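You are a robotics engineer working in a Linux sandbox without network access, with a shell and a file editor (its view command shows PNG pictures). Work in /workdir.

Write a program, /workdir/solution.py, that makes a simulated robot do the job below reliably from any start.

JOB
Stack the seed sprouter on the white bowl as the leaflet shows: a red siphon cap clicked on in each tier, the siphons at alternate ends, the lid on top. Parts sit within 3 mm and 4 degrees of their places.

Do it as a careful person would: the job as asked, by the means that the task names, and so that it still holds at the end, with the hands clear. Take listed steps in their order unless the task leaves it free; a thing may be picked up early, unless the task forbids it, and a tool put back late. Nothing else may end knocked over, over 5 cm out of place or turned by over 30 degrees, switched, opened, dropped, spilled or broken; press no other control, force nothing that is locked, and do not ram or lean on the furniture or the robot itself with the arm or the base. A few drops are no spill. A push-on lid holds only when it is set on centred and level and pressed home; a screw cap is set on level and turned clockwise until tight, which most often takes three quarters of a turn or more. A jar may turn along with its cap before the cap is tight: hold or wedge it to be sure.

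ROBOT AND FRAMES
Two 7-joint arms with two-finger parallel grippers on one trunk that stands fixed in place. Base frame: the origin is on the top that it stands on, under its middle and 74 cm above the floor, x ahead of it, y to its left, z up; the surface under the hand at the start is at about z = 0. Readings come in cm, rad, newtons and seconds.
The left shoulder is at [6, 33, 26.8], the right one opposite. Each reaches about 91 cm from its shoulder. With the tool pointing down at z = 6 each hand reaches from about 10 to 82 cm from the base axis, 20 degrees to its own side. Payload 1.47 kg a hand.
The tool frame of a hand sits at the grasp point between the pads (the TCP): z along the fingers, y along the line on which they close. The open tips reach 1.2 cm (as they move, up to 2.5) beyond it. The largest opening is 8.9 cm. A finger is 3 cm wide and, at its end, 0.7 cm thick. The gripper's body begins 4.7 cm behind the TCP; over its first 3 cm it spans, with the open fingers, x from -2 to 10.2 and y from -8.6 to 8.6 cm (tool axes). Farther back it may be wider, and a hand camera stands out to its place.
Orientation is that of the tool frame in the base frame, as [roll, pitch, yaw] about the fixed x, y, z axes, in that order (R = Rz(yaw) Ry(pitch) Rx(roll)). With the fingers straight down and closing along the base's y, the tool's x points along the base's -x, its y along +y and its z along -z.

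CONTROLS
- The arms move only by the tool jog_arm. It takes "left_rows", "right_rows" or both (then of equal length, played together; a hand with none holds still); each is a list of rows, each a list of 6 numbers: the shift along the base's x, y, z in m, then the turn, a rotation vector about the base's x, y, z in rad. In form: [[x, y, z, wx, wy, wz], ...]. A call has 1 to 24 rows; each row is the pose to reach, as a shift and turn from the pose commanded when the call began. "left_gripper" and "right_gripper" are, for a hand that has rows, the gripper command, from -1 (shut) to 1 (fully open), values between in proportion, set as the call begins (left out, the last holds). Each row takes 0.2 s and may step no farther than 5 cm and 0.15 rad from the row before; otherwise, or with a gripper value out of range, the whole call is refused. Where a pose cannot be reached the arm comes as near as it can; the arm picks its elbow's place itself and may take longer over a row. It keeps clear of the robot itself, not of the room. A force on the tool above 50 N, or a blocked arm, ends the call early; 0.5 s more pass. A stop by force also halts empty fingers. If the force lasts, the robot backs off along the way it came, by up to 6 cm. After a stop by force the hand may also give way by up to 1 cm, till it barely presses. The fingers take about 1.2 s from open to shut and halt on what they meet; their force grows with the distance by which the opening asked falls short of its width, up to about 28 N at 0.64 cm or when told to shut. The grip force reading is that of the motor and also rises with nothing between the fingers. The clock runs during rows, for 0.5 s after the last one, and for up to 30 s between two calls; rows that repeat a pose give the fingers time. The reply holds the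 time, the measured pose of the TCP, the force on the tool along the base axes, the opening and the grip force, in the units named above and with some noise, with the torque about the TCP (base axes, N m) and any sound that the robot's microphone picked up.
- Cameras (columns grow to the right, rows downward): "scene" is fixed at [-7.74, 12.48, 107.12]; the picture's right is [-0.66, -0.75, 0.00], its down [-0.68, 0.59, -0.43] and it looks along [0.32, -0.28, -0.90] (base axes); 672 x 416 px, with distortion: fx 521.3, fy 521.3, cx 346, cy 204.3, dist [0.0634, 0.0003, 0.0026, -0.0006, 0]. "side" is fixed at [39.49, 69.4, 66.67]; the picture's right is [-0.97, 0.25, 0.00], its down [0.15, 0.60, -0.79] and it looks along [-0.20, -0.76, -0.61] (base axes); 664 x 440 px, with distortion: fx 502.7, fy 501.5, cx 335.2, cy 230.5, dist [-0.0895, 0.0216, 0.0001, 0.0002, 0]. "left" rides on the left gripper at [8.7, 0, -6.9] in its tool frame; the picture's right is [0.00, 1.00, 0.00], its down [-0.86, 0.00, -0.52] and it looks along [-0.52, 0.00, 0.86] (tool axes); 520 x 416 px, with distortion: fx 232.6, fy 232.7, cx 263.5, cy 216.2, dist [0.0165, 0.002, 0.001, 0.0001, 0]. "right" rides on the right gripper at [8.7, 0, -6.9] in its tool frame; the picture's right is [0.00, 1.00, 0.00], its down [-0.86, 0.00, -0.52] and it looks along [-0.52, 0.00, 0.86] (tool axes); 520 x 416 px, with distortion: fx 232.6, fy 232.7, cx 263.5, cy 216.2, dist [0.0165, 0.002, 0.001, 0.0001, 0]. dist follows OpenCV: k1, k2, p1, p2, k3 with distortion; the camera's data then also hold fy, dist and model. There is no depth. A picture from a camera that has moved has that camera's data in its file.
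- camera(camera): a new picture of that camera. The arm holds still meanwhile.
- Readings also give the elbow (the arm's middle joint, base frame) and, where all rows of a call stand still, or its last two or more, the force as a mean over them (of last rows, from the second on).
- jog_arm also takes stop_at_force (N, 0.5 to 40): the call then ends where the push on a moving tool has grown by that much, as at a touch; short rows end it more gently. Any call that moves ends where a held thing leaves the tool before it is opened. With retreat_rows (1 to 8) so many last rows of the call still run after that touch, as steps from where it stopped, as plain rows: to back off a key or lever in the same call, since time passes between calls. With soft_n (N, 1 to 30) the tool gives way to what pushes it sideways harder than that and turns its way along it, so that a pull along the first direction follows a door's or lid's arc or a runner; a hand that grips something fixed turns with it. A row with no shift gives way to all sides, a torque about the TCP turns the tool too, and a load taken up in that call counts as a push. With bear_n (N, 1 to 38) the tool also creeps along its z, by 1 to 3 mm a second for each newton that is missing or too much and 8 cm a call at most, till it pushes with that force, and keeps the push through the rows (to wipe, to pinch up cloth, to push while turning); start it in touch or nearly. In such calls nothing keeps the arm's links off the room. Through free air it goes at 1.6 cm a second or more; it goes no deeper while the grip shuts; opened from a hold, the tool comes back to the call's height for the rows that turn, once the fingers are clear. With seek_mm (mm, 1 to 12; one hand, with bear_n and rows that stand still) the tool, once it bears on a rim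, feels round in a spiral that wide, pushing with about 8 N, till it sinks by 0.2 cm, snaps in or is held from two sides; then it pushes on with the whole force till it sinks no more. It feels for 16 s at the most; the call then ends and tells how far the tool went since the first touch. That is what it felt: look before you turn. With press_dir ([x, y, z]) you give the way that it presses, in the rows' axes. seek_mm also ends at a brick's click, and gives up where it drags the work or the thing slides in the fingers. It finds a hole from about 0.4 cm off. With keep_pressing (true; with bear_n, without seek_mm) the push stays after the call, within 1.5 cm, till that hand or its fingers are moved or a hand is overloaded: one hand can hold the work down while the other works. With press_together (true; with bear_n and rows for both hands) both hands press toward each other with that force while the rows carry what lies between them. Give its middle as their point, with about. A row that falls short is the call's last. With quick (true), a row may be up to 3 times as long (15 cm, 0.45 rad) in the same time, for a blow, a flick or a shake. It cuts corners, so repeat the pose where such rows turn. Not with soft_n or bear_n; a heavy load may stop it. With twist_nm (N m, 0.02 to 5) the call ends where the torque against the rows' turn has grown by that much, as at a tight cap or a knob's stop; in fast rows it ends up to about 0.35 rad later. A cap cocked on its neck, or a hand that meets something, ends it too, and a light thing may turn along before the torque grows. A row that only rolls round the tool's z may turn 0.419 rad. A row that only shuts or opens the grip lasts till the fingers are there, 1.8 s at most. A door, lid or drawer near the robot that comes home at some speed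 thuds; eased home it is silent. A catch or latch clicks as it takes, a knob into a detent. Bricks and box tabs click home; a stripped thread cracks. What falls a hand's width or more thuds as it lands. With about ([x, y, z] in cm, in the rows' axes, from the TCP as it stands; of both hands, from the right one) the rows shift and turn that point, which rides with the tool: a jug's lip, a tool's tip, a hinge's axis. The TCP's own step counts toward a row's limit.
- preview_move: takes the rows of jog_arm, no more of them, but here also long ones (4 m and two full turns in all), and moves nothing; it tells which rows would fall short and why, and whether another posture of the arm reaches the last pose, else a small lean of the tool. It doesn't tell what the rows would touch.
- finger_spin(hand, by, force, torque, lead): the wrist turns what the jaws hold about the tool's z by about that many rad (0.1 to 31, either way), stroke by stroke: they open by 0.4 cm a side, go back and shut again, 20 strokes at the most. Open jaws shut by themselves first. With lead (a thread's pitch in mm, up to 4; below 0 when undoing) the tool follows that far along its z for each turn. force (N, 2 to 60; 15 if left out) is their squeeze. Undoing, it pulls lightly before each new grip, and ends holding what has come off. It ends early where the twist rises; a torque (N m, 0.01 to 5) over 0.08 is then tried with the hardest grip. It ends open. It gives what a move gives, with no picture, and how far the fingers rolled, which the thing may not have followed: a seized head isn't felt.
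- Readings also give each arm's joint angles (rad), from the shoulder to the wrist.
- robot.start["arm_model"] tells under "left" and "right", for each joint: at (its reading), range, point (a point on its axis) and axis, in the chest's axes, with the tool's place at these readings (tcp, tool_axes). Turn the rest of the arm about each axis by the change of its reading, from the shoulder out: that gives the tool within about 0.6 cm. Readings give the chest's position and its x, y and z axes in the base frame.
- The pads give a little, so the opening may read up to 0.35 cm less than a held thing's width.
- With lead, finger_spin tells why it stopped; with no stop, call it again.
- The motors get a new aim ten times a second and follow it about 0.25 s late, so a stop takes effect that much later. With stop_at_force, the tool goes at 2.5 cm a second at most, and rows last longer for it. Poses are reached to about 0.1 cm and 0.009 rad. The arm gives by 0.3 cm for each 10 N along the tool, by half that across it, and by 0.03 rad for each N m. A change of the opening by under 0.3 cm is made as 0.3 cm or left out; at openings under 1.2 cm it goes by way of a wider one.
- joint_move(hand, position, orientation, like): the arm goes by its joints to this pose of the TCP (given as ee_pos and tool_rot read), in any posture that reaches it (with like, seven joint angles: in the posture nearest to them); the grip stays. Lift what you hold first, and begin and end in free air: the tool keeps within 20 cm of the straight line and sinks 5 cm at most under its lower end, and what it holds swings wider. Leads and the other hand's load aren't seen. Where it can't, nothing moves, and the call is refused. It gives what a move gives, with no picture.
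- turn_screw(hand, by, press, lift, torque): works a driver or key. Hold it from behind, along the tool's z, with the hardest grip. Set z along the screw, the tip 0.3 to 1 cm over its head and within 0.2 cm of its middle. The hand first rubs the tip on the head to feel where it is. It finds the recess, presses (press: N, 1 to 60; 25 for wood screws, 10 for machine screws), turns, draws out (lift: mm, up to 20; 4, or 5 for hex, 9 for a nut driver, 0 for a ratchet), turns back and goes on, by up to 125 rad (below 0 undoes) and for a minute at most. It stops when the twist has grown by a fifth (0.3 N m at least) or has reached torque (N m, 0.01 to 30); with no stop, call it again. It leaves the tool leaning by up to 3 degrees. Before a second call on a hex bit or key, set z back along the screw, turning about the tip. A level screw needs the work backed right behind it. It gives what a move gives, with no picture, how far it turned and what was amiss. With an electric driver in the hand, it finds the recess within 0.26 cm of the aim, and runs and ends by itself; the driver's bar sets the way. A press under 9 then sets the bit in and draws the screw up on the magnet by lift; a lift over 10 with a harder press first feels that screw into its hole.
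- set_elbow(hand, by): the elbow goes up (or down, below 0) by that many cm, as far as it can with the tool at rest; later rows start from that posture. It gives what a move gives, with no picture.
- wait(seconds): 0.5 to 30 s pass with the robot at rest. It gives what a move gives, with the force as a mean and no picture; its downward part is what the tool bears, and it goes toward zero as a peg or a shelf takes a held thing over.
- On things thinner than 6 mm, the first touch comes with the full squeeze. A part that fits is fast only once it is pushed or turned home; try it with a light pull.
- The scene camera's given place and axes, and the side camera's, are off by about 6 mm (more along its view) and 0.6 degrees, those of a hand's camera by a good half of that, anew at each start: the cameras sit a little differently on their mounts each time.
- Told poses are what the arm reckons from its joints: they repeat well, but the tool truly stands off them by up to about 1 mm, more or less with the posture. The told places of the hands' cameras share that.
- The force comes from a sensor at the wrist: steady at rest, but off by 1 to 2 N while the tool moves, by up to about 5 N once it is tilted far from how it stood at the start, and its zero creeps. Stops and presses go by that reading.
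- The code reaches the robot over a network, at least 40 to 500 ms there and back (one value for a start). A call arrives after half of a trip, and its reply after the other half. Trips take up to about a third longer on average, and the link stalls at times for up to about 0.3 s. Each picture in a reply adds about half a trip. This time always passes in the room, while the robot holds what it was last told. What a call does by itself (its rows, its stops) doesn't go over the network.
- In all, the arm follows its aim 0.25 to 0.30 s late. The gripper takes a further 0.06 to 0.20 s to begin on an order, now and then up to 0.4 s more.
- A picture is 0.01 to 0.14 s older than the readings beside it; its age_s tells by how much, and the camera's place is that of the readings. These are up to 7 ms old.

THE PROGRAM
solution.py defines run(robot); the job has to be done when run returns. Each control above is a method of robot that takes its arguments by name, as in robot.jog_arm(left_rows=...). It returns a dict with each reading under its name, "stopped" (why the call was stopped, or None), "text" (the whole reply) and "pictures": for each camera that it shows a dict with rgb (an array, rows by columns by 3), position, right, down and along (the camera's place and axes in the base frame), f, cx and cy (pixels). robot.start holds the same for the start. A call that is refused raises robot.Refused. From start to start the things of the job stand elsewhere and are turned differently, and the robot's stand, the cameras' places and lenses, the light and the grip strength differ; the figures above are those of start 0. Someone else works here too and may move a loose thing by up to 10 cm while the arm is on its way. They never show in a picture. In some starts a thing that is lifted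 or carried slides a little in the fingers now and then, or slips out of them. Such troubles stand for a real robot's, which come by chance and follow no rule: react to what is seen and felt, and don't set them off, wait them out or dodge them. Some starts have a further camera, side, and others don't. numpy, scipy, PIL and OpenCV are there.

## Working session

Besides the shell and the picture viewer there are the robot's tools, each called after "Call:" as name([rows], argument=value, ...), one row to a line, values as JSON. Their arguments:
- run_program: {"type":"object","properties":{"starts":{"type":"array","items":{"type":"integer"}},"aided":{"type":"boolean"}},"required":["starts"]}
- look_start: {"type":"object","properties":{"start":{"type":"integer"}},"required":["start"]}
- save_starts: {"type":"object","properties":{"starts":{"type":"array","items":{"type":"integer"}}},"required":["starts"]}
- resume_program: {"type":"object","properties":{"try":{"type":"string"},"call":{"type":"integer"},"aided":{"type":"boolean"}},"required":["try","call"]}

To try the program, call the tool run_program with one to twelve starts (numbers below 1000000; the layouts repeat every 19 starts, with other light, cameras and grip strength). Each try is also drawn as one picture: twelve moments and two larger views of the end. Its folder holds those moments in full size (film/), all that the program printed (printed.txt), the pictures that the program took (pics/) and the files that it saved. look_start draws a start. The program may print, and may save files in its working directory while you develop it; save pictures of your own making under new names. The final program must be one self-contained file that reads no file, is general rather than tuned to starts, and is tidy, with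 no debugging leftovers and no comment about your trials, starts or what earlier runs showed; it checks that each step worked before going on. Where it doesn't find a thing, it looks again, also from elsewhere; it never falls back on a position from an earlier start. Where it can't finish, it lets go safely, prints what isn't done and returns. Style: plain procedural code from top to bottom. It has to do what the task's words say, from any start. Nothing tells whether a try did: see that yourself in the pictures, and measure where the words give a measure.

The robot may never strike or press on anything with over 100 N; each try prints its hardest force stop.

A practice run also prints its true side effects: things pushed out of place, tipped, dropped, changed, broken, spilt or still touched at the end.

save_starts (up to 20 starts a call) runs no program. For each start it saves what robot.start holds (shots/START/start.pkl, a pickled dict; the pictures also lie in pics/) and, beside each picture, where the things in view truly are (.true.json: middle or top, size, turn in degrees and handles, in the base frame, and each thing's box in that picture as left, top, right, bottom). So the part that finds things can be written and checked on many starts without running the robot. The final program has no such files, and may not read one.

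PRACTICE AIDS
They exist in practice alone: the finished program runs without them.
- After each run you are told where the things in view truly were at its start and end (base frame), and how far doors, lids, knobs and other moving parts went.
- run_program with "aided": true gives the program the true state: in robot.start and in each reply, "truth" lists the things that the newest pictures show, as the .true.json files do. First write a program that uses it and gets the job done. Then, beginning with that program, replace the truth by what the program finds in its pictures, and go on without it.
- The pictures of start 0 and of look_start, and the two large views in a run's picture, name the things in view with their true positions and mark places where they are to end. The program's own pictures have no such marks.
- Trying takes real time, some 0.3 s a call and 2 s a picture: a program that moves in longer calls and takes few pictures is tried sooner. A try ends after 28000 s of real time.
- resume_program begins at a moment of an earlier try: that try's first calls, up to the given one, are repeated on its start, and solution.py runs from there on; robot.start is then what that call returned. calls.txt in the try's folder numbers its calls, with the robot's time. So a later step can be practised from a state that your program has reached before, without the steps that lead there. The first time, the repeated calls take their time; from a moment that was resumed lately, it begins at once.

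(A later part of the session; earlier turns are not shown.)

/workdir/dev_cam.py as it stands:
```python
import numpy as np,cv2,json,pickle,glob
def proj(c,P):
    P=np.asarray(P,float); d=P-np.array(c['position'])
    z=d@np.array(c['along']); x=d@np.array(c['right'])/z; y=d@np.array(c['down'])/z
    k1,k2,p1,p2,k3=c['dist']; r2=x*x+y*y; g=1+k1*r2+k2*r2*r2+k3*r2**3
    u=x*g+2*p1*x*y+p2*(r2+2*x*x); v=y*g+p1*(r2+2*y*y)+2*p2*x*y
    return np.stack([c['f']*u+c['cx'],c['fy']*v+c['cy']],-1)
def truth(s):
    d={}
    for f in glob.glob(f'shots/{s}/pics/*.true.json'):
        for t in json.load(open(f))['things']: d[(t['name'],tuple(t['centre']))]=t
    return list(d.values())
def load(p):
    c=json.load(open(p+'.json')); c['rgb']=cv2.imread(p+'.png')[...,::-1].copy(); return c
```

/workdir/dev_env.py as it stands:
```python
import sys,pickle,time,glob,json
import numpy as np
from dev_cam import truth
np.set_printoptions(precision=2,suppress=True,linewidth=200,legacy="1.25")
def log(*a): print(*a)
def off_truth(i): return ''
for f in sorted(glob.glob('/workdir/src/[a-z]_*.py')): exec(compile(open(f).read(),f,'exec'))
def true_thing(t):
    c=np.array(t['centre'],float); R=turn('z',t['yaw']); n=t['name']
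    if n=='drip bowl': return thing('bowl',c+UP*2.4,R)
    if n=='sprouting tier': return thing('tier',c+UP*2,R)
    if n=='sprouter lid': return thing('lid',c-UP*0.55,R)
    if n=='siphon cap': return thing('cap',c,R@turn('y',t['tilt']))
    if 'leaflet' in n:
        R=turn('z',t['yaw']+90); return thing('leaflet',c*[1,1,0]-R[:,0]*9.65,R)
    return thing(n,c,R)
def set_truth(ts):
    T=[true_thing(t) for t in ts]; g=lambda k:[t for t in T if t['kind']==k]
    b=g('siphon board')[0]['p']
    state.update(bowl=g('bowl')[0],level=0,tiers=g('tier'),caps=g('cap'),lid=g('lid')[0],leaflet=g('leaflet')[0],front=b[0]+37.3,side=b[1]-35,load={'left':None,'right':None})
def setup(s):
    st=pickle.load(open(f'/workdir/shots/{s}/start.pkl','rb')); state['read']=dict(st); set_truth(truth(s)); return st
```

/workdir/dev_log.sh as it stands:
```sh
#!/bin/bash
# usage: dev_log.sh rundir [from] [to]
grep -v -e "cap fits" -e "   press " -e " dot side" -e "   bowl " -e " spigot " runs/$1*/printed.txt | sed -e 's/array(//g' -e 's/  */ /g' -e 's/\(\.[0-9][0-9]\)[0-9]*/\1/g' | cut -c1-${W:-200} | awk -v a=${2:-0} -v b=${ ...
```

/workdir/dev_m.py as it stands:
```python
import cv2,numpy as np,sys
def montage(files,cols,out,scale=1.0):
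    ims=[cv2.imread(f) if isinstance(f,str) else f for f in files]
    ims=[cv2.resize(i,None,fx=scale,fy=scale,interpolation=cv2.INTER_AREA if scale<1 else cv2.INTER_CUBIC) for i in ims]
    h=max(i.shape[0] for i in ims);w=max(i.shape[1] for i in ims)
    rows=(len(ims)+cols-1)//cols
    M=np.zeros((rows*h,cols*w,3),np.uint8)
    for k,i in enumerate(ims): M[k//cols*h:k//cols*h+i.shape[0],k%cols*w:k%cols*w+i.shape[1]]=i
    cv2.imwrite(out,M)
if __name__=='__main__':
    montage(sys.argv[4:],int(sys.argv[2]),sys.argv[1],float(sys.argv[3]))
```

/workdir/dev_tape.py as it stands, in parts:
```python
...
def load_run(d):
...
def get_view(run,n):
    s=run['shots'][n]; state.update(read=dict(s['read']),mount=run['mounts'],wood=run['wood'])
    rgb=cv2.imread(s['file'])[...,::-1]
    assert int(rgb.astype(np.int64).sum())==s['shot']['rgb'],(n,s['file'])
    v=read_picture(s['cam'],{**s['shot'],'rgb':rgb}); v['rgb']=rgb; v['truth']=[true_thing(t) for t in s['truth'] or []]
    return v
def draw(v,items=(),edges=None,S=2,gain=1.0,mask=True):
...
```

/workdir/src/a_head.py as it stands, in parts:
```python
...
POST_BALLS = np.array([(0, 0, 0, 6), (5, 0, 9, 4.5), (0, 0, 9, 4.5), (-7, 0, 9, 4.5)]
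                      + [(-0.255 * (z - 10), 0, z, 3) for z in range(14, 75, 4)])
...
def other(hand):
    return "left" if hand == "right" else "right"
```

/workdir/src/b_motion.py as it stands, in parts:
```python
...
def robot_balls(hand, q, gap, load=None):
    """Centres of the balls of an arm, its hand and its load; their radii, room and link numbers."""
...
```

```bash
cd /workdir && ./dev_log.sh 015_start23 0 620 | grep -v -e " end " -e survey -e "] tier " -e " grip "
```

```text
[0 0s] STEP get_ready 0 level 0
[9 13s] leaflet 0.91 [52.5 14. 0. ] -1.0
[28 38s] mount right [-0.16 -0.06 0.13] [ 0.07 -0.1 0.27] bias 0.13 [0.11 0.37 0.13 0.11 0.1 0.12] [33.34 5.16 4.75]
[49 67s] mount left [0.13 0.15 0.03] [0.44 0.15 0.2 ] bias -0.89 [0.23 0.15 0.34 0.34 0.35 0.17] [33.4 5.27 4.97]
[49 67s] dot 4.0
[49 67s] STEP stack_tier 0 level 0
[62 88s] lowered [ 0.04 -0.01 0.05] [0.1 0. 0. ] False
[63 90s] shut 0.29 [-0.1 0.1 0. ] [-0.04 -4.86 0.49]
[68 96s] in hand [ 0.02 -4.9 0.44] shift [ 0.06 -0.04 -0.05] turn [0.01 0.02 0.22] found 0.96 0.08 ERR [-0.01 -0.05 -0.09] yaw -1 tilt 0
[68 96s] stack [33.37 5.18 4.76] 112.71 shift [-0.03 -0.09 -0.2 ] found 1.0 0.03 tilt 0.08 ERR [-0.03 -0.02 -0.04] yaw -0 tilt 0
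[74 102s] in hand [ 0.01 -4.87 0.46] shift [-0.01 0.03 0.02] turn [ 0.04 0.07 -0.1 ] found 0.98 0.08 ERR [-0.05 -0.02 -0.12] yaw -0 tilt 0
[78 109s] lowered [0.04 0.04 0.35] [0.3 0.5 0.2] True
[78 109s] nest -0.05 [0.04, 0.02, -0.01]
[83 114s] on stack tier [-0.04 0.01 -0.01] yaw 0.29 tilt 0.48 found 0.94 0.04 ERR [-0. -0.05 -0.05] yaw -0 tilt 0
[83 114s] STEP fit_siphon 0 level 1
[89 122s] cap [27.76 -9.29 1.73] [-0.04 -1. 0. ] found 0.93 0.05 ERR [-0.04 0.01 0.03] yaw 0 tilt 90
[92 127s] cap [27.73 -9.3 1.69] [-0.03 -1. 0. ] found 0.93 0.04 ERR [-0.07 -0. -0.01] yaw 0 tilt 90
[92 127s] cap plan ('left', 2.47, True, 60, [-0.1 , 0. , 2.65]), [ 0.87, -0. , -0.5 ]), [ 1.26, 0.6 , -0.07, 1.59, -0.16, 1.44, -0.35]))
[99 139s] cap from hover [0.05 0.31 0.01] found 1.0 ERR [-0.01 0.31 -0. ] yaw 0 tilt 90
[104 148s] lowered [-0.09 -0.02 0.03] [-0.4 -0.2 0.4] False
[105 149s] shut 1.71 [-0.7 -0.4 0.3] [-0.1 -0. 2.68]
[111 163s] lowered [-0. 0.05 0.75] [-0.8 0. 0.6] True
[111 163s] set down 0.15 1.71
[121 173s] cap [ 39.86 -12.81 1.96] [0. 0. 1.] found 0.96 0.05 ERR [-0.04 0.09 -0.04] yaw 0 tilt 0
[121 173s] cap plan ('left', 0.55, None, None, [0. , 0. , 2.3]), [ 0., 0., -1.]), [0.93, 0.48, 0. , 1.79, 0. , 0.87, 1.72]))
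[124 176s] cap from hover [ 0.01 0.03 -0.01] found 0.98 ERR [-0.03 0.12 -0.05] yaw 0 tilt 0
[126 182s] lowered [-0.01 -0.07 -0.04] [-0.4 -0.2 0.5] False
[127 183s] shut 1.68 [-0.4 -0.3 0.4] [ 0.05 -0. 2.26]
[132 190s] in hand [-0.16 -0.05 2.37] shift [-0.22 -0.05 0.11] turn [ 0.01 -5.56 0. ] found 0.7 0.11 ERR [ 0. 0.17 -0.14] yaw 0 tilt 0
[132 190s] stack [33.39 5.33 8.09] 113.07 shift [ 0.01 0.19 -0.06] found 0.96 0.02 tilt 0.18 ERR [-0.01 0.13 -0.11] yaw 0 tilt 0
[135 193s] in hand [-0.14 -0.05 2.38] shift [ 0.03 -0. 0.01] turn [0.01 0.3 0. ] found 0.5 0.13 ERR [-0.05 0.1 -0.17] yaw 0 tilt 6
[144 209s] stack [33.39 5.37 8.1 ] 113.18 shift [-0. 0.04 0.01] found 1.0 0.02 tilt 0.04 ERR [-0.01 0.17 -0.1 ] yaw 0 tilt 0
[152 218s] STEP fit_siphon 1 level 1
[159 226s] cap [ 39.99 -13.1 1.88] [0. 0. 1.] found 0.94 0.05 ERR [-0.11 0. -0.12] yaw 0 tilt 0
[159 226s] cap plan ('right', 0.61, None, None, [0. , 0. , 2.3]), [ 0., 0., -1.]), [ 0.53, -0.03, -0. , 2.5 , -0. , 0.68, 0.53]))
[163 230s] cap from hover [-0. 0.02 -0. ] found 1.0 ERR [-0.11 0.02 -0.13] yaw 0 tilt 0
[168 239s] lowered [-0.05 -0.06 -0. ] [0.2 0.4 0.2] False
[169 240s] shut 1.68 [-0.1 0.5 0.1] [ 0.05 -0. 2.3 ]
[174 247s] in hand [ 0. -0.02 2.32] shift [-0.05 -0.02 0.02] turn [ 0.01 -0.98 -0. ] found 0.85 0.1 ERR [ 0.06 -0.14 -0.15] yaw 0 tilt 0
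[174 247s] stack [33.36 5.15 8.14] 112.94 shift [-0.03 -0.22 0.04] found 1.0 0.02 tilt 0.01 ERR [-0.04 -0.05 -0.06] yaw -0 tilt 0
[180 253s] in hand [ 0. -0.02 2.35] shift [0. 0. 0.03] turn [-0. -0.12 -0. ] found 0.85 0.1 ERR [ 0.07 -0.13 -0.21] yaw 0 tilt 1
[186 262s] lowered [ 0.03 -0. 0.3 ] [0.2 0.3 0.6] True
[186 262s] cap touch [ 0.03 -0. -0. ] [0.2 0.3 0.6]
[192 268s] stack [33.31 5.3 8.13] 112.84 shift [-0.05 0.15 -0.01] found 1.0 0.02 tilt 0.04 ERR [ 0.01 -0. -0.07] yaw -0 tilt 0
[195 274s] lowered [-0.02 0. 0.72] [-0.3 0.1 0.9] True
[202 280s] HEARD ['heard: snap'] snap
[206 286s] stack [33.25 5.15 8.15] 112.8 shift [-0.06 -0.15 0.03] found 1.0 0.03 tilt 0.01 ERR [-0.05 -0.05 -0.05] yaw -0 tilt 0
[206 286s] cap in tier [ 4.84 0.01 -1.8 ] 2.26
[206 286s] STEP stack_tier 0 level 1
[220 310s] lowered [ 0.01 -0.03 0.03] [-0.4 -0.3 0.2] False
[221 312s] shut 0.29 [-0.3 -0.4 0.2] [-0.02 4.86 0.47]
[227 319s] in hand [-0.07 4.78 0.46] shift [-0.05 -0.08 -0. ] turn [ 0.12 -0.14 -0.14] found 0.75 0.11 ERR [ 0.02 0.11 -0.07] yaw -0 tilt 0
[227 319s] stack [33.26 5.32 8.1 ] 112.94 shift [ 0.01 0.17 -0.06] found 1.0 0.03 tilt 0.11 ERR [-0.04 0.13 -0.1 ] yaw -0 tilt 0
[233 325s] in hand [-0.09 4.8 0.49] shift [-0.02 0.02 0.03] turn [-0.2 0.18 -0.04] found 0.98 0.09 ERR [-0. 0.1 -0.07] yaw -0 tilt 0
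[238 331s] lowered [-0.01 -0.04 0.38] [-0.4 -0.5 0.7] True
[238 331s] nest -0.02 [0.0, -0.11, 0.0]
[243 336s] on stack tier [ 0.08 0.02 -0. ] yaw 0.06 tilt 0.33 found 1.0 0.05 ERR [ 0.01 0.17 -0.1 ] yaw -0 tilt 0
[243 336s] STEP fit_siphon 0 level 2
[249 343s] cap [ 29.56 -17.55 1.86] [ 0.87 -0.49 0. ] found 0.81 0.07 ERR [0.06 0.15 0.16] yaw 0 tilt 90
[252 348s] cap [ 29.53 -17.53 1.79] [ 0.87 -0.5 0. ] found 0.83 0.04 ERR [0.03 0.17 0.09] yaw 0 tilt 90
[252 348s] cap plan ('left', 2.44, True, 60, [-0.1 , 0. , 2.65]), [ 0.87, -0. , -0.5 ]), [0.96, 0.9 , 0.1 , 1.09, 0.17, 1.62, 0.49]))
[256 355s] cap from hover [ 0. 0.03 -0. ] found 0.9 ERR [0.03 0.2 0.09] yaw 0 tilt 90
[259 362s] lowered [-0.01 -0.03 0.03] [0. 0.1 0.3] False
[260 364s] shut 1.68 [0. 0.4 0.4] [-0.1 -0. 2.68]
[267 378s] lowered [-0.07 -0.01 0.75] [-0.9 0.2 0.9] True
[267 378s] set down 0.15 1.68
[277 388s] cap [ 39.89 -12.77 2. ] [0. 0. 1.] found 0.97 0.05 ERR [-0.01 0.13 -0. ] yaw 0 tilt 0
[277 388s] cap plan ('left', 0.62, None, None, [0. , 0. , 2.3]), [ 0., 0., -1.]), [0.93, 0.48, 0. , 1.79, 0. , 0.87, 1.72]))
[280 390s] cap from hover [ 0.02 0.01 -0.01] found 0.98 ERR [ 0.01 0.14 -0.01] yaw 0 tilt 0
[284 398s] lowered [ 0.04 -0.02 -0. ] [-0.1 -0.2 0.4] False
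[285 400s] shut 1.68 [-0.2 -0.4 0.5] [-0.04 -0. 2.29]
[290 407s] in hand [-0.09 -0.08 3.46] shift [-0.05 -0.08 1.17] turn [ 0.01 -20.66 0. ] found 0.77 0.26 ERR [ 0.02 -0.02 -1.17] yaw 0 tilt 0
[290 407s] stack [33.32 5.31 11.49] -66.97 shift [ 0. 0.05 -0. ] found 1.0 0.02 tilt 0.26 ERR [ 0.01 0.21 -0.11] yaw 0 tilt 0
[293 410s] in hand [-0.12 -0.08 3.44] shift [-0.03 -0. -0.02] turn [ 0. -0.33 0. ] found 0.18 0.13 ERR [ 0.23 -0.35 -1.02] yaw 0 tilt 21
[302 426s] stack [33.3 5.22 11.54] -67.08 shift [-0.02 -0.08 0.05] found 0.98 0.03 tilt 0.03 ERR [-0. 0.12 -0.06] yaw -0 tilt 0
[310 436s] STEP fit_siphon 1 level 2
[317 444s] cap [ 39.74 -13.03 1.87] [0. 0. 1.] found 0.92 0.05 ERR [-0.06 -0.03 -0.13] yaw 0 tilt 0
[317 444s] cap plan ('right', 0.45, None, None, [0. , 0. , 2.3]), [ 0., 0., -1.]), [ 0.53, -0.04, 0. , 2.5 , 0. , 0.68, 0.27]))
[321 449s] cap from hover [ 0. 0.02 -0.01] found 0.96 ERR [-0.05 -0. -0.14] yaw 0 tilt 0
[324 456s] lowered [ 0.01 0.01 -0. ] [ 0. -0.1 0.3] False
[325 457s] shut 1.68 [-0.1 0.2 0.1] [-0.01 0. 2.31]
[330 463s] in hand [-0.1 0.04 2.32] shift [-0.08 0.04 0.02] turn [-0.01 -1.92 0. ] found 0.9 0.1 ERR [ 0.13 -0.11 -0.18] yaw 0 tilt 0
[330 463s] stack [33.34 5.15 11.55] -67.11 shift [ 0.04 -0.07 0.01] found 1.0 0.02 tilt 0.01 ERR [ 0.04 0.05 -0.05] yaw -0 tilt 0
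[335 468s] in hand [-0.09 -0.03 2.32] shift [ 0. -0.07 -0.01] turn [0.01 0.14 0. ] found 0.85 0.1 ERR [ 0.06 -0.15 -0.13] yaw 0 tilt 2
[341 477s] lowered [0.03 0.05 0.33] [0. 0.3 0.5] True
[341 477s] cap touch [0.03 0.05 0.03] [0. 0.3 0.5]
[347 483s] stack [33.3 5.31 11.54] -67.08 shift [-0.04 0.16 -0.01] found 1.0 0.02 tilt 0.04 ERR [ 0. 0.01 -0.06] yaw -0 tilt 0
[352 489s] lowered [0.01 0.02 0.67] [ 0.3 -0.2 0.8] True
[358 494s] HEARD ['heard: snap'] snap
[362 500s] stack [33.23 5.17 11.54] -67.05 shift [-0.07 -0.13 -0.01] found 0.99 0.03 tilt 0.01 ERR [-0.07 -0.03 -0.06] yaw -0 tilt 0
[365 502s] stack [33.22 5.14 11.54] -67.06 shift [-0.01 -0.03 0. ] found 1.0 0.03 tilt 0.0 ERR [-0.08 -0.06 -0.06] yaw -0 tilt 0
[404 550s] STEP fit_siphon 2 level 2
[411 560s] cap [ 23.03 -21.62 1.16] [0. 0. 1.] found 1.0 0.05 ERR [-0.07 -0.02 0.06] yaw 0 tilt 180
[411 560s] cap plan ('right', 6.88, False, 60, [-0.45, 0. , 2.55]), [0.5 , 0. , 0.87]), [ 1.01, -0.29, -0.07, 2.76, -0.35, 1.13, -0.4 ]))
[415 565s] cap from hover [ 0.04 0.02 -0.08] found 0.98 ERR [-0.03 -0.01 -0.01] yaw 0 tilt 180
[420 573s] lowered [ 0.03 -0.01 0.73] [1. 0.3 1.2] True
[425 578s] stack [33.24 5.14 11.55] -67.07 shift [ 0.01 -0. 0.02] found 0.98 0.02 tilt 0.01 ERR [-0.06 -0.06 -0.05] yaw -0 tilt 0
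[425 578s] cap in tier [ 4.83 0.02 -1.8 ] 2.4
[432 587s] STEP fit_siphon 3 level 2
[436 592s] stack [33.26 5.32 11.47] -66.83 shift [ 0.02 0.18 -0.08] found 1.0 0.03 tilt 0.03 ERR [-0.04 0.12 -0.13] yaw 0 tilt 0
[436 592s] cap in tier [ 4.83 0.02 -1.8 ] 2.3
[436 592s] STEP stack_tier 0 level 2
[448 610s] lowered [ 0.02 -0. -0.02] [-0.5 -0.3 0.7] False
[449 611s] shut 0.29 [-0.3 -0.2 0.6] [-0.01 -4.86 0.42]
[455 619s] in hand [ 0.13 -4.88 0.47] shift [ 0.14 -0.02 0.06] turn [-0.06 2. -0.14] found 0.33 0.23 ERR [-0.25 0.46 0.18] yaw 0 tilt 1
[464 636s] on stack tier [ 0.02 -0.03 -3.38] yaw -0.02 tilt 0.16 found 1.0 0.05 ERR [-0.03 0.16 -0.11] yaw -180 tilt 0
[464 636s] stack [33.27 5.36 11.48] -66.85 shift [0.02 0.04 0.01] found 1.0 0.03 tilt 0.01 ERR [-0.03 0.16 -0.12] yaw 0 tilt 0
[471 644s] STEP stack_tier 1 level 2
[484 662s] lowered [-0.02 -0. -0.06] [0.5 0. 0.5] False
[485 664s] shut 0.29 [0.2 0.3 0.7] [ 0.03 -4.86 0.39]
[492 672s] in hand [ 0.1 -4.84 0.38] shift [ 0.08 0.02 -0.01] turn [ 0.15 -0.09 0.16] found 0.77 0.1 ERR [-0.05 0. -0.07] yaw -0 tilt 0
[492 672s] stack [33.26 5.2 11.54] -67.01 shift [-0.02 -0.16 0.06] found 1.0 0.03 tilt 0.04 ERR [-0.04 -0. -0.06] yaw -0 tilt 0
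[498 678s] in hand [ 0.12 -4.86 0.4 ] shift [ 0.01 -0.02 0.02] turn [ 0.12 -0.06 -0.1 ] found 1.0 0.08 ERR [-0.01 0.03 -0.09] yaw -0 tilt 0
[502 684s] lowered [0.05 0.01 0.33] [0.3 0.5 0.7] True
[502 684s] nest -0.07 [-0.02, 0.09, 0.01]
[507 690s] on stack tier [-0.07 0. -0.02] yaw 0.15 tilt 0.08 found 0.95 0.04 ERR [-0.01 -0.07 -0.08] yaw 0 tilt 0
[507 690s] STEP fit_siphon 0 level 3
[513 699s] cap [ 23.01 -21.65 1.14] [0. 0. 1.] found 0.81 0.06 ERR [-0.09 -0.05 0.04] yaw 0 tilt 180
[513 699s] cap plan ('right', 6.79, False, 60, [-0.45, -0. , 2.55]), [0.5 , 0. , 0.87]), [ 0.56, -0.16, 0.01, 2.63, 0.02, 1.19, 0.03]))
[517 704s] cap from hover [ 0.08 0.04 -0.04] found 0.98 ERR [-0. -0.01 -0. ] yaw 0 tilt 180
[522 712s] lowered [0. 0.04 0.71] [ 1. -0.4 1.2] True
[529 719s] stack [33.28 5.12 14.96] 113.14 shift [-0.01 -0.01 0.04] found 1.0 0.03 tilt 0.01 ERR [-0.02 -0.08 -0.04] yaw 0 tilt 0
[536 727s] STEP fit_siphon 1 level 3
[544 739s] cap [ 23.15 -21.47 1.24] [0. 0. 1.] found 0.82 0.06 ERR [0.05 0.13 0.14] yaw 0 tilt 180
[544 739s] cap plan ('left', 6.7, False, 60, [-0.45, 0. , 2.55]), [ 0.5 , -0. , 0.87]), [1.21, 1.19, 0.04, 0.55, 0.06, 1.91, 0.19]))
[548 746s] cap from hover [ 0.1 -0.15 -0.02] found 0.67 ERR [ 0.14 -0.02 0.11] yaw 0 tilt 180
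[553 755s] lowered [ 0.03 -0.01 0.61] [-0.4 0.5 1.3] True
[558 762s] stack [33.37 5.27 14.95] 113.32 shift [ 0.09 0.15 -0.01] found 1.0 0.03 tilt 0.01 ERR [ 0.07 0.07 -0.05] yaw 0 tilt 0
[565 771s] STEP fit_siphon 2 level 3
[573 781s] cap [ 23.14 -21.43 1.27] [0. 0. 1.] found 0.93 0.06 ERR [0.04 0.17 0.17] yaw 0 tilt 180
[573 781s] cap plan ('left', 6.88, False, 60, [-0.45, -0. , 2.55]), [ 0.5 , -0. , 0.87]), [1.06, 0.93, 0.12, 1.04, 0.2 , 1.6 , 0.59]))
[577 788s] cap from hover [ 0.07 -0.05 -0.03] found 0.98 ERR [0.1 0.12 0.15] yaw 0 tilt 180
[579 794s] lowered [ 0.05 -0.01 0.54] [-0.3 0. 0.6] True
[584 800s] stack [33.36 5.26 14.95] 113.35 shift [-0.01 -0.01 -0. ] found 1.0 0.03 tilt 0.02 ERR [ 0.06 0.06 -0.05] yaw 0 tilt 0
[591 810s] STEP fit_siphon 3 level 3
[599 821s] cap [ 23.13 -21.46 1.3 ] [0. 0. 1.] found 0.88 0.07 ERR [0.03 0.14 0.2 ] yaw 0 tilt 180
[599 821s] cap plan ('left', 6.95, False, 60, [-0.45, 0. , 2.55]), [ 0.5 , -0. , 0.87]), [1.02, 0.7 , 0.06, 1.47, 0.44, 1.27, 0.88]))
[603 828s] cap from hover [ 0.04 0.01 -0.04] found 0.98 ERR [0.07 0.15 0.16] yaw 0 tilt 180
[605 834s] lowered [ 0.01 -0.01 0.55] [0. 0.6 0.8] True
[610 840s] stack [33.38 5.25 14.96] 113.34 shift [ 0.03 -0.01 0.01] found 1.0 0.03 tilt 0.01 ERR [ 0.08 0.05 -0.04] yaw 0 tilt 0
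[617 849s] STEP fit_siphon 4 level 3
Not done: the cap of tier 3, the lid.
cpu 33.3
```

```bash
cd /workdir && ./dev_log.sh 015_start38 0 640 | grep -v -e " end " -e survey -e "] tier " -e " grip " -e "] stack" -e "] cap \["
```

```text
[0 0s] STEP get_ready 0 level 0
[6 9s] leaflet 0.87 [42.5 -9. 0. ] -3.0
[25 35s] mount right [0.31 0.23 0.67] [-0.15 0.24 0.17] bias 0.17 [0.07 0.09 0.06 0.08 0.12 0.13] [23.35 -9.11 4.74]
[46 66s] mount left [-0. -0.3 -0.32] [ 0.07 -0.36 0.2 ] bias -0.06 [0.22 0.26 0.19 0.13 0.21 0.16] [23.31 -9.09 4.83]
[46 66s] dot -4.0
[46 66s] STEP stack_tier 0 level 0
[60 92s] lowered [ 0.04 -0.01 -0.01] [ 0.2 -0.1 0.3] False
[61 93s] shut 0.28 [ 0.3 -0.2 0.6] [-0.05 4.86 0.44]
[66 101s] in hand [0.04 4.83 0.46] shift [ 0.09 -0.03 0.03] turn [-0.06 0.36 0.11] found 0.68 0.09 ERR [-0.09 0. -0.03] yaw 0 tilt 1
[72 107s] in hand [0.05 4.84 0.42] shift [ 0.01 0.01 -0.05] turn [ 0.02 0.18 -0.02] found 0.84 0.08 ERR [-0.08 -0.01 -0.01] yaw -0 tilt 0
[77 113s] lowered [ 0.01 -0.01 0.61] [ 0.1 -0.3 0.7] True
[77 113s] nest 0.21 [0.02, 0.1, 0.0]
[82 118s] on stack tier [ 0.05 -0.01 0.16] yaw 0.14 tilt 0.23 found 1.0 0.04 ERR [-0.11 0.02 -0.1 ] yaw 0 tilt 0
[82 118s] STEP fit_siphon 0 level 1
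[88 126s] cap plan ('left', 1.91, None, None, [0. , 0. , 2.3]), [ 0., 0., -1.]), [ 1.11, 0.69, 0.37, 1.49, -0.27, 1.01, 0.49]))
[92 131s] REFUSED left [ 0.48 0. 0.25 1.59 -0.14 1.51 0.25] [ 1.11 0.69 0.37 1.49 -0.27 1.01 0.49]
[102 143s] STEP fit_siphon 1 level 1
[110 157s] cap plan ('left', 1.06, None, None, [0. , 0. , 2.3]), [ 0., 0., -1.]), [ 1.11, 0.69, 0.37, 1.49, -0.27, 1.01, 0.76]))
[111 157s] REFUSED left [1.33 0.76 0.01 1.25 0.1 1.23 0.77] [ 1.11 0.69 0.37 1.49 -0.27 1.01 0.76]
[122 170s] STEP fit_siphon 2 level 1
[130 183s] cap plan ('left', 1.11, None, None, [0. , 0. , 2.3]), [ 0., 0., -1.]), [ 1.11, 0.69, 0.37, 1.49, -0.27, 1.01, 0.23]))
[131 183s] REFUSED left [1.31 0.75 0.04 1.26 0.08 1.22 0.78] [ 1.11 0.69 0.37 1.49 -0.27 1.01 0.23]
[142 196s] STEP fit_siphon 3 level 1
[153 212s] cap plan ('left', 2.58, True, -30, [-0.7 , -0. , 2.45]), [-0.5 , 0. , -0.87]), [ 0.94, 0.96, 0.16, 1.27, 0.96, 1.29, -2.15]))
[158 222s] cap from hover [-0.01 -0.02 -0. ] found 0.94 ERR [-0.19 0.08 0.04] yaw 0 tilt 90
[162 230s] lowered [-0.03 -0. 0.03] [ 0. -0.1 0.1] False
[163 231s] shut 1.68 [ 0.3 -0.1 0. ] [-0.72 0. 2.44]
[166 234s] REFUSED left [ 0.91 0.95 0.21 1.28 0.93 1.26 -2.15] [0.89 0.53 0.21 1.73 0.55 0.69 1.71]
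[188 269s] STEP fit_siphon 4 level 1
[196 284s] cap plan ('left', 1.23, None, None, [0. , 0. , 2.3]), [ 0., 0., -1.]), [ 1.1 , 0.68, 0.37, 1.51, -0.27, 1.01, 1.02]))
[197 284s] REFUSED left [1.31 0.75 0.04 1.28 0.08 1.21 0.78] [ 1.1 0.68 0.37 1.51 -0.27 1.01 1.02]
[208 298s] STEP fit_siphon 5 level 1
[216 313s] cap plan ('left', 1.29, None, None, [0. , 0. , 2.3]), [ 0., 0., -1.]), [ 1.36, 0.65, 0.04, 1.51, -0.03, 0.98, 0.62]))
[217 313s] REFUSED left [1.3 0.75 0.04 1.28 0.08 1.22 0.78] [ 1.36 0.65 0.04 1.51 -0.03 0.98 0.62]
[228 326s] STEP fit_siphon 6 level 1
[241 346s] cap plan ('left', 8.26, False, -20, [ 0.5, -0. , 2.1]), [ 0., -1., 0.]), [1.24, 0.98, 0.12, 0.98, 0.27, 1.19, 1.49]))
[242 346s] REFUSED left [1.32 1.14 0.02 0.58 0.02 1.56 0.28] [1.24 0.98 0.12 0.98 0.27 1.19 1.49]
[254 361s] STEP fit_siphon 7 level 1
[267 381s] cap plan ('left', 8.28, False, -20, [ 0.5, -0. , 2.1]), [ 0., -1., 0.]), [1.11, 1.01, 0.38, 0.99, 0.03, 1.17, 1.59]))
[268 381s] REFUSED left [1.32 1.11 0.01 0.63 0.03 1.53 0.28] [1.11 1.01 0.38 0.99 0.03 1.17 1.59]
[280 396s] STEP fit_siphon 8 level 1
[293 414s] cap plan ('left', 9.17, False, 0, [-0.9, -0. , 1.8]), [-0., -1., 0.]), [ 1.25, 1.02, 0.31, 0.92, -0.28, 1.24, 1.8 ]))
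[294 414s] REFUSED left [1.32 1.11 0.03 0.62 0.01 1.54 0.29] [ 1.25 1.02 0.31 0.92 -0.28 1.24 1.8 ]
[306 430s] STEP fit_siphon 9 level 1
[320 449s] cap plan ('left', 2.41, True, -30, [-0.7 , 0. , 2.45]), [-0.5 , -0. , -0.87]), [ 0.04, 1.18, 1.13, 1.82, 0.12, 0.45, -1.63]))
[327 460s] cap from hover [ 0.11 0.08 -0. ] found 0.88 ERR [-0.08 0.09 -0. ] yaw 0 tilt 90
[330 467s] lowered [ 0.05 0.05 -0.02] [-0.4 -0.6 0.1] False
[331 469s] shut 1.68 [-0.5 -0.8 0.6] [-0.66 0. 2.5 ]
[339 485s] lowered [0.02 0.04 0.72] [-0.2 -0.7 0.8] True
[339 485s] set down 0.12 1.68
[352 498s] cap plan ('left', 0.42, None, None, [0. , 0. , 2.3]), [ 0., 0., -1.]), [ 1.2 , 0.76, 0. , 1.32, -0. , 1.06, 2.24]))
[355 500s] cap from hover [-0.03 0.01 -0. ] found 1.0 ERR [-0.09 -0.01 -0.11] yaw 0 tilt 0
[360 509s] lowered [ 0.04 -0.03 -0.03] [-0.7 -0.2 0.3] False
[361 510s] shut 1.68 [-0.9 -0.6 0.1] [-0.04 -0. 2.38]
[366 516s] in hand [-0.09 -0.02 2.37] shift [-0.05 -0.02 -0.01] turn [ 0.01 -0.74 0. ] found 0.9 0.1 ERR [-0.07 -0.01 -0.04] yaw 0 tilt 0
[372 521s] in hand [-0.1 -0.02 2.38] shift [-0.01 -0. 0.01] turn [ 0. -0.19 -0. ] found 0.85 0.1 ERR [-0.12 -0.05 -0.1 ] yaw 0 tilt 1
[378 530s] lowered [ 0.02 -0.07 0.36] [-0.9 -0.4 1.4] True
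[378 530s] cap touch [ 0.02 -0.07 0.06] [-0.9 -0.4 1.4]
[389 542s] lowered [-0.03 -0.04 0.69] [-0.4 -0.5 0.9] True
[393 546s] HEARD ['heard: snap'] snap
[442 608s] STEP fit_siphon 10 level 1
[459 638s] cap plan ('left', 9.58, False, 25, [-0.65, -0. , 2.1 ]), [0., 1., 0.]), [ 1.19, 0.99, 0.17, 0.98, 0.32, 1.19, -1.7 ]))
[461 641s] REFUSED left [ 0.82 -0.02 0.21 2.04 -0.12 0.68 0.54] [ 1.19 0.99 0.17 0.98 0.32 1.19 -1.7 ]
[464 645s] cap in tier [ 4.87 -0. -1.8 ] 2.19
[470 651s] STEP fit_siphon 11 level 1
[474 656s] cap in tier [ 4.85 -0.01 -1.8 ] 2.26
[474 656s] STEP stack_tier 0 level 1
[486 678s] lowered [0.03 0.05 0.07] [-0.4 0. -0.1] False
[487 679s] shut 0.28 [-0.4 0.3 0.7] [0.05 4.86 0.52]
[493 688s] in hand [0.11 4.83 0.54] shift [ 0.06 -0.03 0.02] turn [-0.01 0.19 -0.03] found 0.38 0.12 ERR [-0.04 0.02 -0.07] yaw -0 tilt 0
[501 703s] on stack tier [ 1.3 0.01 -3.21] yaw 0.1 tilt 0.47 found 0.64 0.09 ERR [1.22 0.26 0.05] yaw -180 tilt 0
[509 713s] STEP stack_tier 1 level 1
[522 732s] lowered [-0.03 -0.01 -0.04] [0.5 0. 0. ] False
[523 734s] shut 0.28 [0.7 0. 0.2] [-0.03 -4.86 0.52]
[528 739s] in hand [-0.08 -4.85 0.49] shift [-0.05 0.01 -0.03] turn [ 0.17 0.28 -0.17] found 0.72 0.1 ERR [-0.06 -0.02 -0.16] yaw 0 tilt 0
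[534 745s] in hand [-0.06 -4.82 0.43] shift [ 0.02 0.03 -0.06] turn [-0.08 0.18 0.21] found 0.89 0.1 ERR [-0.08 0.06 -0.1 ] yaw 0 tilt 0
[539 751s] lowered [0.03 0.06 0.4 ] [ 0.4 -0.2 0. ] True
[539 751s] nest 0.0 [-0.02, 0.05, -0.03]
[544 757s] on stack tier [0.04 0.04 0.02] yaw -0.11 tilt 0.28 found 1.0 0.04 ERR [-0.03 -0.01 -0.08] yaw 0 tilt 0
[544 757s] STEP fit_siphon 0 level 2
[550 765s] cap plan ('left', 2.03, None, None, [0. , 0. , 2.3]), [ 0., 0., -1.]), [ 1.1 , 0.68, 0.37, 1.5 , -0.27, 1.01, -0.03]))
[554 771s] REFUSED left [ 0.52 0.02 0.24 1.6 -0.14 1.48 -0.02] [ 1.1 0.68 0.37 1.5 -0.27 1.01 -0.03]
[564 782s] STEP fit_siphon 1 level 2
[572 797s] cap plan ('left', 1.49, None, None, [0. , 0. , 2.3]), [ 0., 0., -1.]), [ 1.36, 0.65, 0.04, 1.51, -0.03, 0.98, 1.14]))
[576 801s] cap from hover [ 0.05 0.02 -0.01] found 1.0 ERR [-0.09 0. -0.01] yaw 0 tilt 0
[581 809s] lowered [ 0.05 0.06 -0.04] [-0.1 -0.7 0.3] False
[582 810s] shut 1.63 [-0.4 -0.6 0.3] [-0.03 0. 2.25]
[587 816s] in hand [-0.01 -0.05 2.28] shift [ 0.02 -0.05 0.03] turn [0.01 0.17 0. ] found 0.85 0.1 ERR [-0.1 -0.01 -0.03] yaw 0 tilt 0
[593 822s] in hand [-0.01 -0.04 2.29] shift [-0.01 0. 0. ] turn [ 0. -0.09 0. ] found 0.85 0.11 ERR [-0.02 0.01 0.02] yaw 0 tilt 0
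[599 831s] lowered [0.01 0.01 0.44] [-0.4 -0.9 0.7] True
[599 831s] cap touch [0.01 0.01 0.14] [-0.4 -0.9 0.7]
[610 844s] lowered [ 0.02 -0. 0.69] [ 0.4 -0.6 0.4] True
[619 852s] HEARD ['heard: snap'] snap
[623 858s] cap in tier [ 4.82 -0.01 -1.8 ] 2.32
[623 858s] STEP stack_tier 0 level 2
[632 873s] lowered [ 0.01 -0. 0.09] [-0.4 -0.7 0. ] False
[634 875s] shut 0.28 [-0.1 -0.5 0.1] [-0. -4.86 0.53]
[639 882s] in hand [ 0.01 -4.83 0.61] shift [0.01 0.03 0.08] turn [-0.12 0.32 -0.03] found 0.77 0.11 ERR [-0.12 -0.02 -0.14] yaw -0 tilt 0
Not done: the cap of tier 3, the lid.
cpu 52.7
```

```bash
cd /workdir && cat > dev_x.py <<'E'
from dev_tape import *
from dev_m import montage
ims=[]
for r,ns in (('015_start20',(164,412,415)),('015_start23',(132,135,290,362,365,455))):
    run=load_run(r)
    for n in ns:
        v=get_view(run,n); im=draw(v,S=1,mask=False); cv2.putText(im,f'{r} {n}',(5,15),0,0.5,(255,255,0),1); ims.append(im)
montage(ims,3,'v/a.png',1)
E
python dev_x.py
```

```text
(no output)
```

View /workdir/v/a.png

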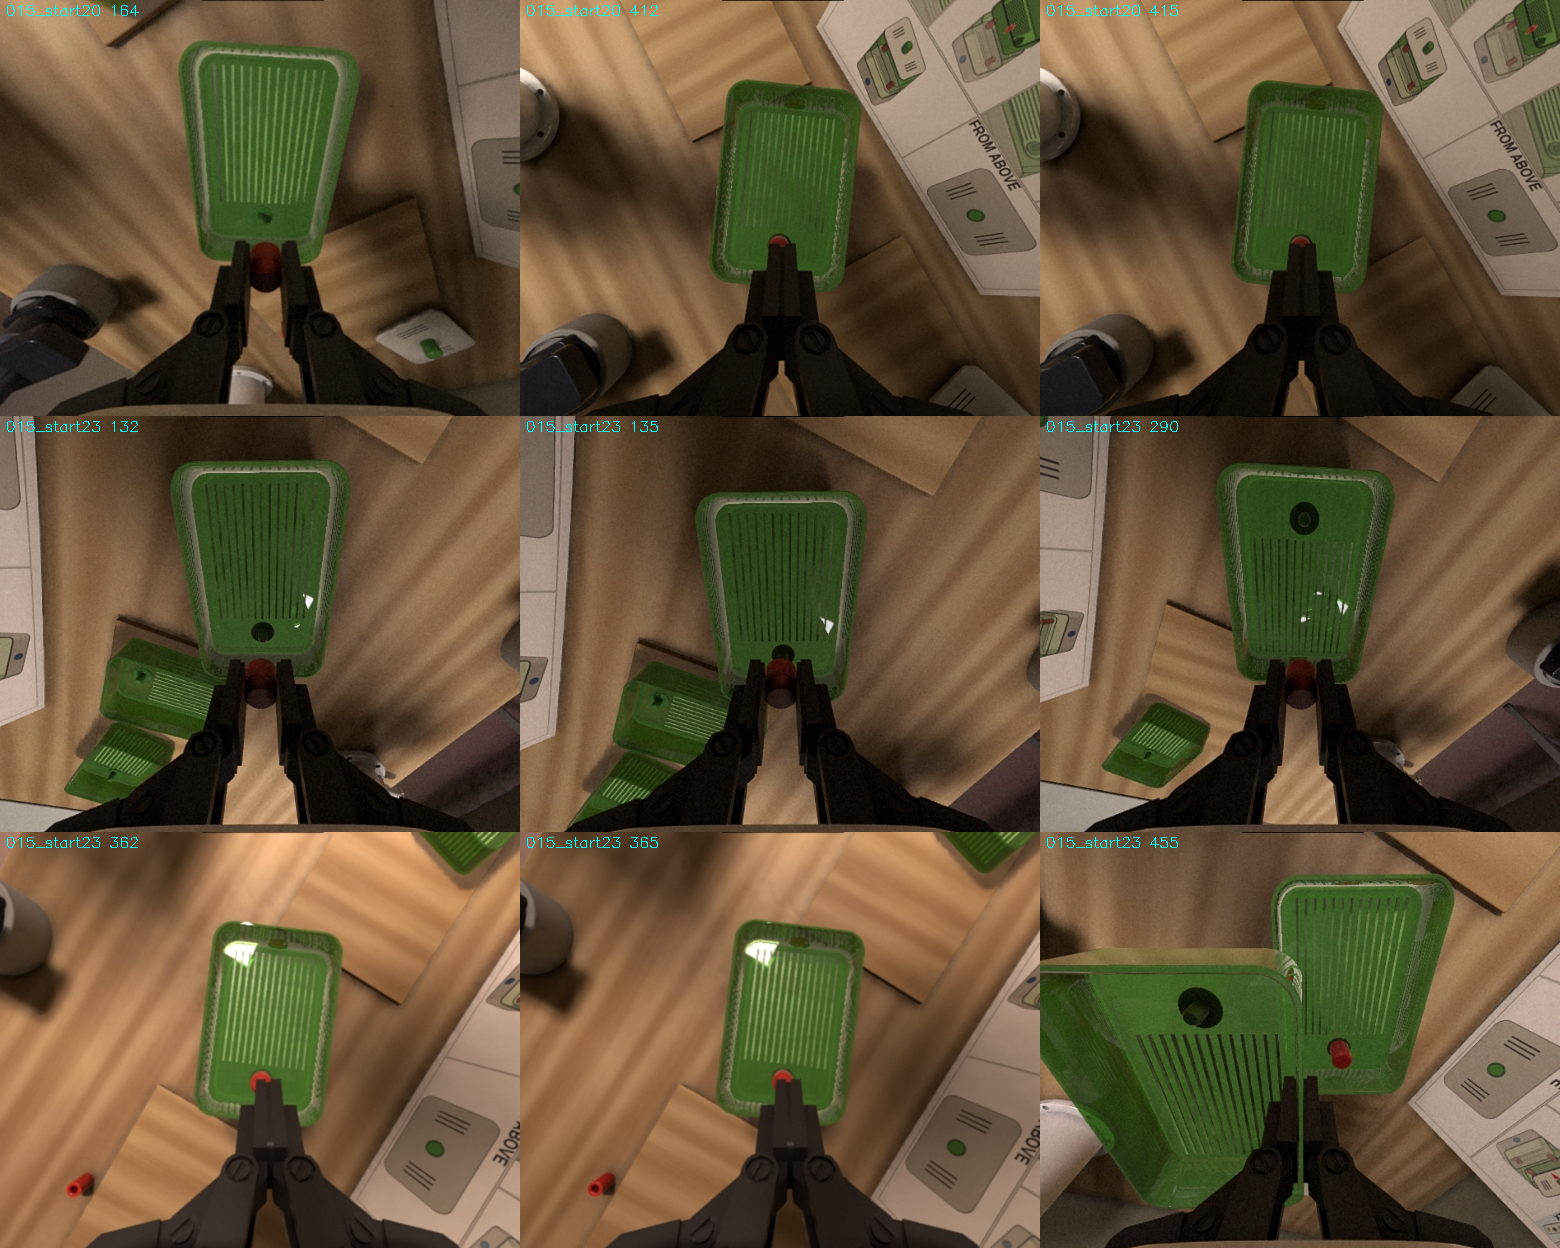

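```bash
cd /workdir && cat > dev_ref.py <<'E'
from dev_env import *
rows=[]
for d in sorted(glob.glob('runs/01[3-9]*')+glob.glob('runs/0[2-9]*')):
    try: tape=pickle.load(open(d+'/tape.pkl','rb'))
    except Exception: continue
    read={}
    for n,(name,kw,r) in enumerate(tape):
        if name=='joint_move':
            h=kw['hand']; q=np.array(kw['like']); gap=read[h+'_finger_gap']
            C,rad,_,L=robot_balls(h,q,gap); C=C[0]
            O,orad,_,OL=robot_balls(other(h),np.array(read[other(h)+'_joint angles']),read[other(h)+'_finger_gap']); O=O[0]
            D=cdist(C,O)-rad[:,None]-orad; P=cdist(C,POST_BALLS[:,:3])-rad[:,None]-POST_BALLS[:,3]
            S=cdist(C,C)-rad[:,None]-rad
            i,j=np.unravel_index(D.argmin(),D.shape)
            def am(A,B):
                M=S[A][:,B]; i,j=np.unravel_index(M.argmin(),M.shape); return M.min(),np.flatnonzero(A)[i],np.flatnonzero(B)[j]
            rows.append((isinstance(r,str),d[5:],n,h,D.min(),i,j,P[L>=1].min(),am(L<=1,L>=4),am((L==2)|(L==3),L>=5),am(L==4,L==7),q,r if isinstance(r,str) else ''))
        if not isinstance(r,str): read={**read,**r}
seen=set()
def show(r):
    key=(r[0],tuple(np.round(r[11],1)))
    if key in seen: return
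    seen.add(key); print('REF' if r[0] else 'ok ',r[1],r[2],r[3],'other %.1f (%d,%d) post %.1f'%r[4:8],'self %.1f(%d,%d) %.1f(%d,%d) %.1f(%d,%d)'%(r[8]+r[9]+r[10]),r[11])
for r in rows:
    if r[0]: show(r)
print(set(r[12] for r in rows))
for k in (lambda r:r[4],lambda r:r[7],lambda r:r[8][0],lambda r:r[9][0],lambda r:r[10][0]):
    print('--')
    for r in sorted([r for r in rows if not r[0]],key=k)[:7]: show(r)
E
python dev_ref.py
```

```text
REF 014_start5 389 right other 39.9 (8,8) post 16.5 self 1.7(6,25) 11.8(16,21) 4.8(20,24) [-0.11 -1.06 -0.02  3.03  0.06  1.36 -2.76]
REF 015_start38 92 left other -0.6 (49,3) post 16.5 self 22.7(10,17) 11.9(16,21) 4.8(20,24) [ 1.11  0.69  0.37  1.49 -0.27  1.01  0.49]
REF 015_start38 111 left other 0.5 (49,3) post 16.6 self 22.6(10,17) 11.9(16,21) 4.8(20,24) [ 1.11  0.69  0.37  1.49 -0.27  1.01  0.76]
REF 015_start38 131 left other -0.7 (49,3) post 16.6 self 22.6(10,17) 11.8(16,21) 4.8(20,24) [ 1.11  0.69  0.37  1.49 -0.27  1.01  0.23]
REF 015_start38 166 left other 17.4 (30,6) post 17.9 self 21.2(10,17) 11.9(16,21) 4.8(20,24) [0.89 0.53 0.21 1.73 0.55 0.69 1.71]
REF 015_start38 197 left other 2.0 (49,3) post 16.6 self 22.6(10,17) 11.9(16,21) 4.8(20,24) [ 1.1   0.68  0.37  1.51 -0.27  1.01  1.02]
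REF 015_start38 217 left other 0.3 (49,3) post 14.1 self 22.6(10,17) 11.9(16,21) 4.8(20,24) [ 1.36  0.65  0.04  1.51 -0.03  0.98  0.62]
REF 015_start38 242 left other 3.4 (31,4) post 14.0 self 24.3(10,17) 11.9(16,21) 4.8(20,24) [1.24 0.98 0.12 0.98 0.27 1.19 1.49]
REF 015_start38 268 left other 3.5 (31,4) post 14.6 self 24.3(10,17) 11.9(16,21) 4.8(20,24) [1.11 1.01 0.38 0.99 0.03 1.17 1.59]
REF 015_start38 294 left other 1.4 (31,4) post 12.6 self 24.4(10,17) 11.9(16,21) 4.8(20,24) [ 1.25  1.02  0.31  0.92 -0.28  1.24  1.8 ]
REF 015_start38 461 left other 0.9 (25,4) post 14.6 self 24.3(10,17) 11.9(16,21) 4.8(20,24) [ 1.19  0.99  0.17  0.98  0.32  1.19 -1.7 ]
REF 015_start38 554 left other 0.4 (49,3) post 16.6 self 22.6(10,17) 11.9(16,21) 4.8(20,24) [ 1.1   0.68  0.37  1.5  -0.27  1.01 -0.03]
REF 015_start38 669 right other 40.8 (8,8) post 20.1 self 2.4(2,51) 11.9(16,21) 4.8(20,24) [-0.93 -0.46  0.06  2.94  0.29  1.34  0.24]
REF 015_start38 698 right other 39.4 (8,8) post 17.6 self 2.3(2,51) 11.8(16,21) 4.8(20,24) [-0.36 -0.54 -0.59  2.95  0.03  1.29  0.49]
REF 015_start38 727 right other 39.7 (11,8) post 18.9 self 2.3(2,51) 11.9(16,21) 4.8(20,24) [-1.45 -0.54  0.62  2.92  0.49  1.43  0.02]
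REF 015_start38 754 left other 0.9 (25,4) post 14.8 self 24.3(10,17) 11.9(16,21) 4.8(20,24) [ 1.03  1.04  0.49  0.99  0.02  1.17 -1.58]
REF 015_start38 886 right other 39.7 (11,8) post 18.9 self 2.3(2,51) 11.9(16,21) 4.8(20,24) [-1.45 -0.54  0.62  2.92  0.49  1.43  0.02]
REF 015_start38 909 left other 9.8 (22,37) post 13.9 self 23.2(10,17) 11.9(16,21) 4.8(20,24) [ 1.48  0.73 -0.53  1.38 -0.04  1.19 -0.18]
REF 015_start5 459 right other 41.1 (6,6) post 19.1 self 8.2(9,17) 11.9(16,21) 4.8(20,24) [ 0.17 -0.47  0.09  2.9  -0.19  0.57  0.94]
{'', 'it found no way there; nothing moved'}
--
ok  015_start38 452 left other 1.6 (25,4) post 12.6 self 23.0(10,17) 11.9(16,21) 4.8(20,24) [ 1.44  0.69 -0.06  1.42 -0.09  0.95 -2.22]
ok  015_start38 935 left other 1.6 (25,4) post 12.6 self 23.0(10,17) 11.9(16,21) 4.8(20,24) [ 1.44  0.69 -0.06  1.42 -0.09  0.95 -2.22]
--
ok  015_start20 81 right other 18.0 (22,7) post 4.2 self 10.7(9,17) 11.9(16,21) 4.8(20,24) [ 1.34 -0.27  0.07  2.75 -0.6   0.96  2.36]
ok  015_start38 17 right other 16.6 (32,6) post 5.4 self 7.6(8,17) 11.9(16,21) 4.8(20,24) [ 1.28 -0.73  0.25  2.92 -0.43  0.63  1.21]
ok  015_start38 35 left other 7.6 (25,6) post 6.2 self 11.5(9,17) 11.9(16,21) 4.8(20,24) [ 1.52 -0.32 -0.1   2.7  -0.6   0.27  0.77]
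ok  015_start38 398 left other 7.1 (45,6) post 6.4 self 16.0(10,17) 11.9(16,21) 4.8(20,24) [ 1.57 -0.01 -0.04  2.33 -0.7   0.93  1.99]
--
ok  014_start5 616 right other 37.6 (25,6) post 19.1 self 4.6(8,17) 11.9(16,21) 4.8(20,24) [ 0.17 -1.12  0.43  3.03  0.27  1.25 -1.31]
--
ok  015_start23 764 left other 11.4 (25,6) post 16.4 self 23.3(10,17) 11.8(16,21) 4.8(20,24) [ 0.99  0.75  0.06  1.36  0.43  1.35 -2.27]
ok  013_start5 149 right other 41.7 (6,6) post 19.1 self 13.8(10,17) 11.8(16,21) 4.8(20,24) [ 0.4  -0.1   0.01  2.53  0.04  0.71  0.38]
ok  013_start5 276 right other 25.5 (32,6) post 19.5 self 14.1(10,17) 11.8(16,21) 4.8(20,24) [ 0.86 -0.24 -0.01  2.51  0.06  0.67 -0.25]
ok  013_start5 477 right other 27.2 (32,6) post 19.8 self 13.7(10,17) 11.8(16,21) 4.8(20,24) [ 0.82 -0.27 -0.02  2.54  0.07  0.66 -0.3 ]
ok  014_start5 83 right other 22.1 (22,6) post 9.6 self 9.2(9,17) 11.8(16,21) 4.8(20,24) [ 1.02 -0.35  0.16  2.84 -0.67  0.84  2.19]
ok  014_start5 86 right other 36.1 (31,6) post 19.6 self 9.3(9,17) 11.8(16,21) 4.8(20,24) [ 0.66 -0.45 -0.06  2.84  0.17  0.75  1.54]
ok  014_start5 98 right other 19.4 (22,54) post 20.0 self 19.0(10,17) 11.8(16,21) 4.8(20,24) [ 0.88  0.18  0.06  2.02 -0.01  0.94  2.16]
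--
ok  013_start5 281 left other 33.9 (22,32) post 19.3 self 18.7(10,17) 11.9(16,21) 4.8(20,24) [ 0.55 -0.38  0.    2.06 -0.35  1.47  1.05]
ok  013_start5 335 right other 38.4 (25,6) post 19.0 self 10.4(9,17) 11.9(16,21) 4.8(20,24) [ 0.34 -0.28 -0.1   2.77  0.64  0.92 -2.3 ]
ok  014_start5 137 right other 40.4 (22,49) post 19.3 self 14.2(10,17) 11.8(16,21) 4.8(20,24) [ 0.53 -0.03 -0.    2.5  -0.    0.68  0.53]
ok  014_start5 320 left other 41.0 (6,6) post 19.8 self 14.3(10,17) 11.9(16,21) 4.8(20,24) [-0.1  -0.2   0.05  2.49  0.02  0.85 -0.24]
ok  014_start5 406 right other 40.2 (8,8) post 16.8 self 6.1(9,17) 11.8(16,21) 4.8(20,24) [-0.09 -1.   -0.03  3.02  0.09  1.21  0.9 ]
ok  014_start5 538 right other 31.5 (22,6) post 18.4 self 4.9(8,17) 11.9(16,21) 4.8(20,24) [ 0.3  -0.6   0.6   2.93 -0.07  1.11  2.37]
ok  015_start20 34 left other 27.4 (22,37) post 20.0 self 18.7(10,17) 11.9(16,21) 4.8(20,24) [0.76 0.13 0.01 2.06 0.05 1.17 0.17]
```

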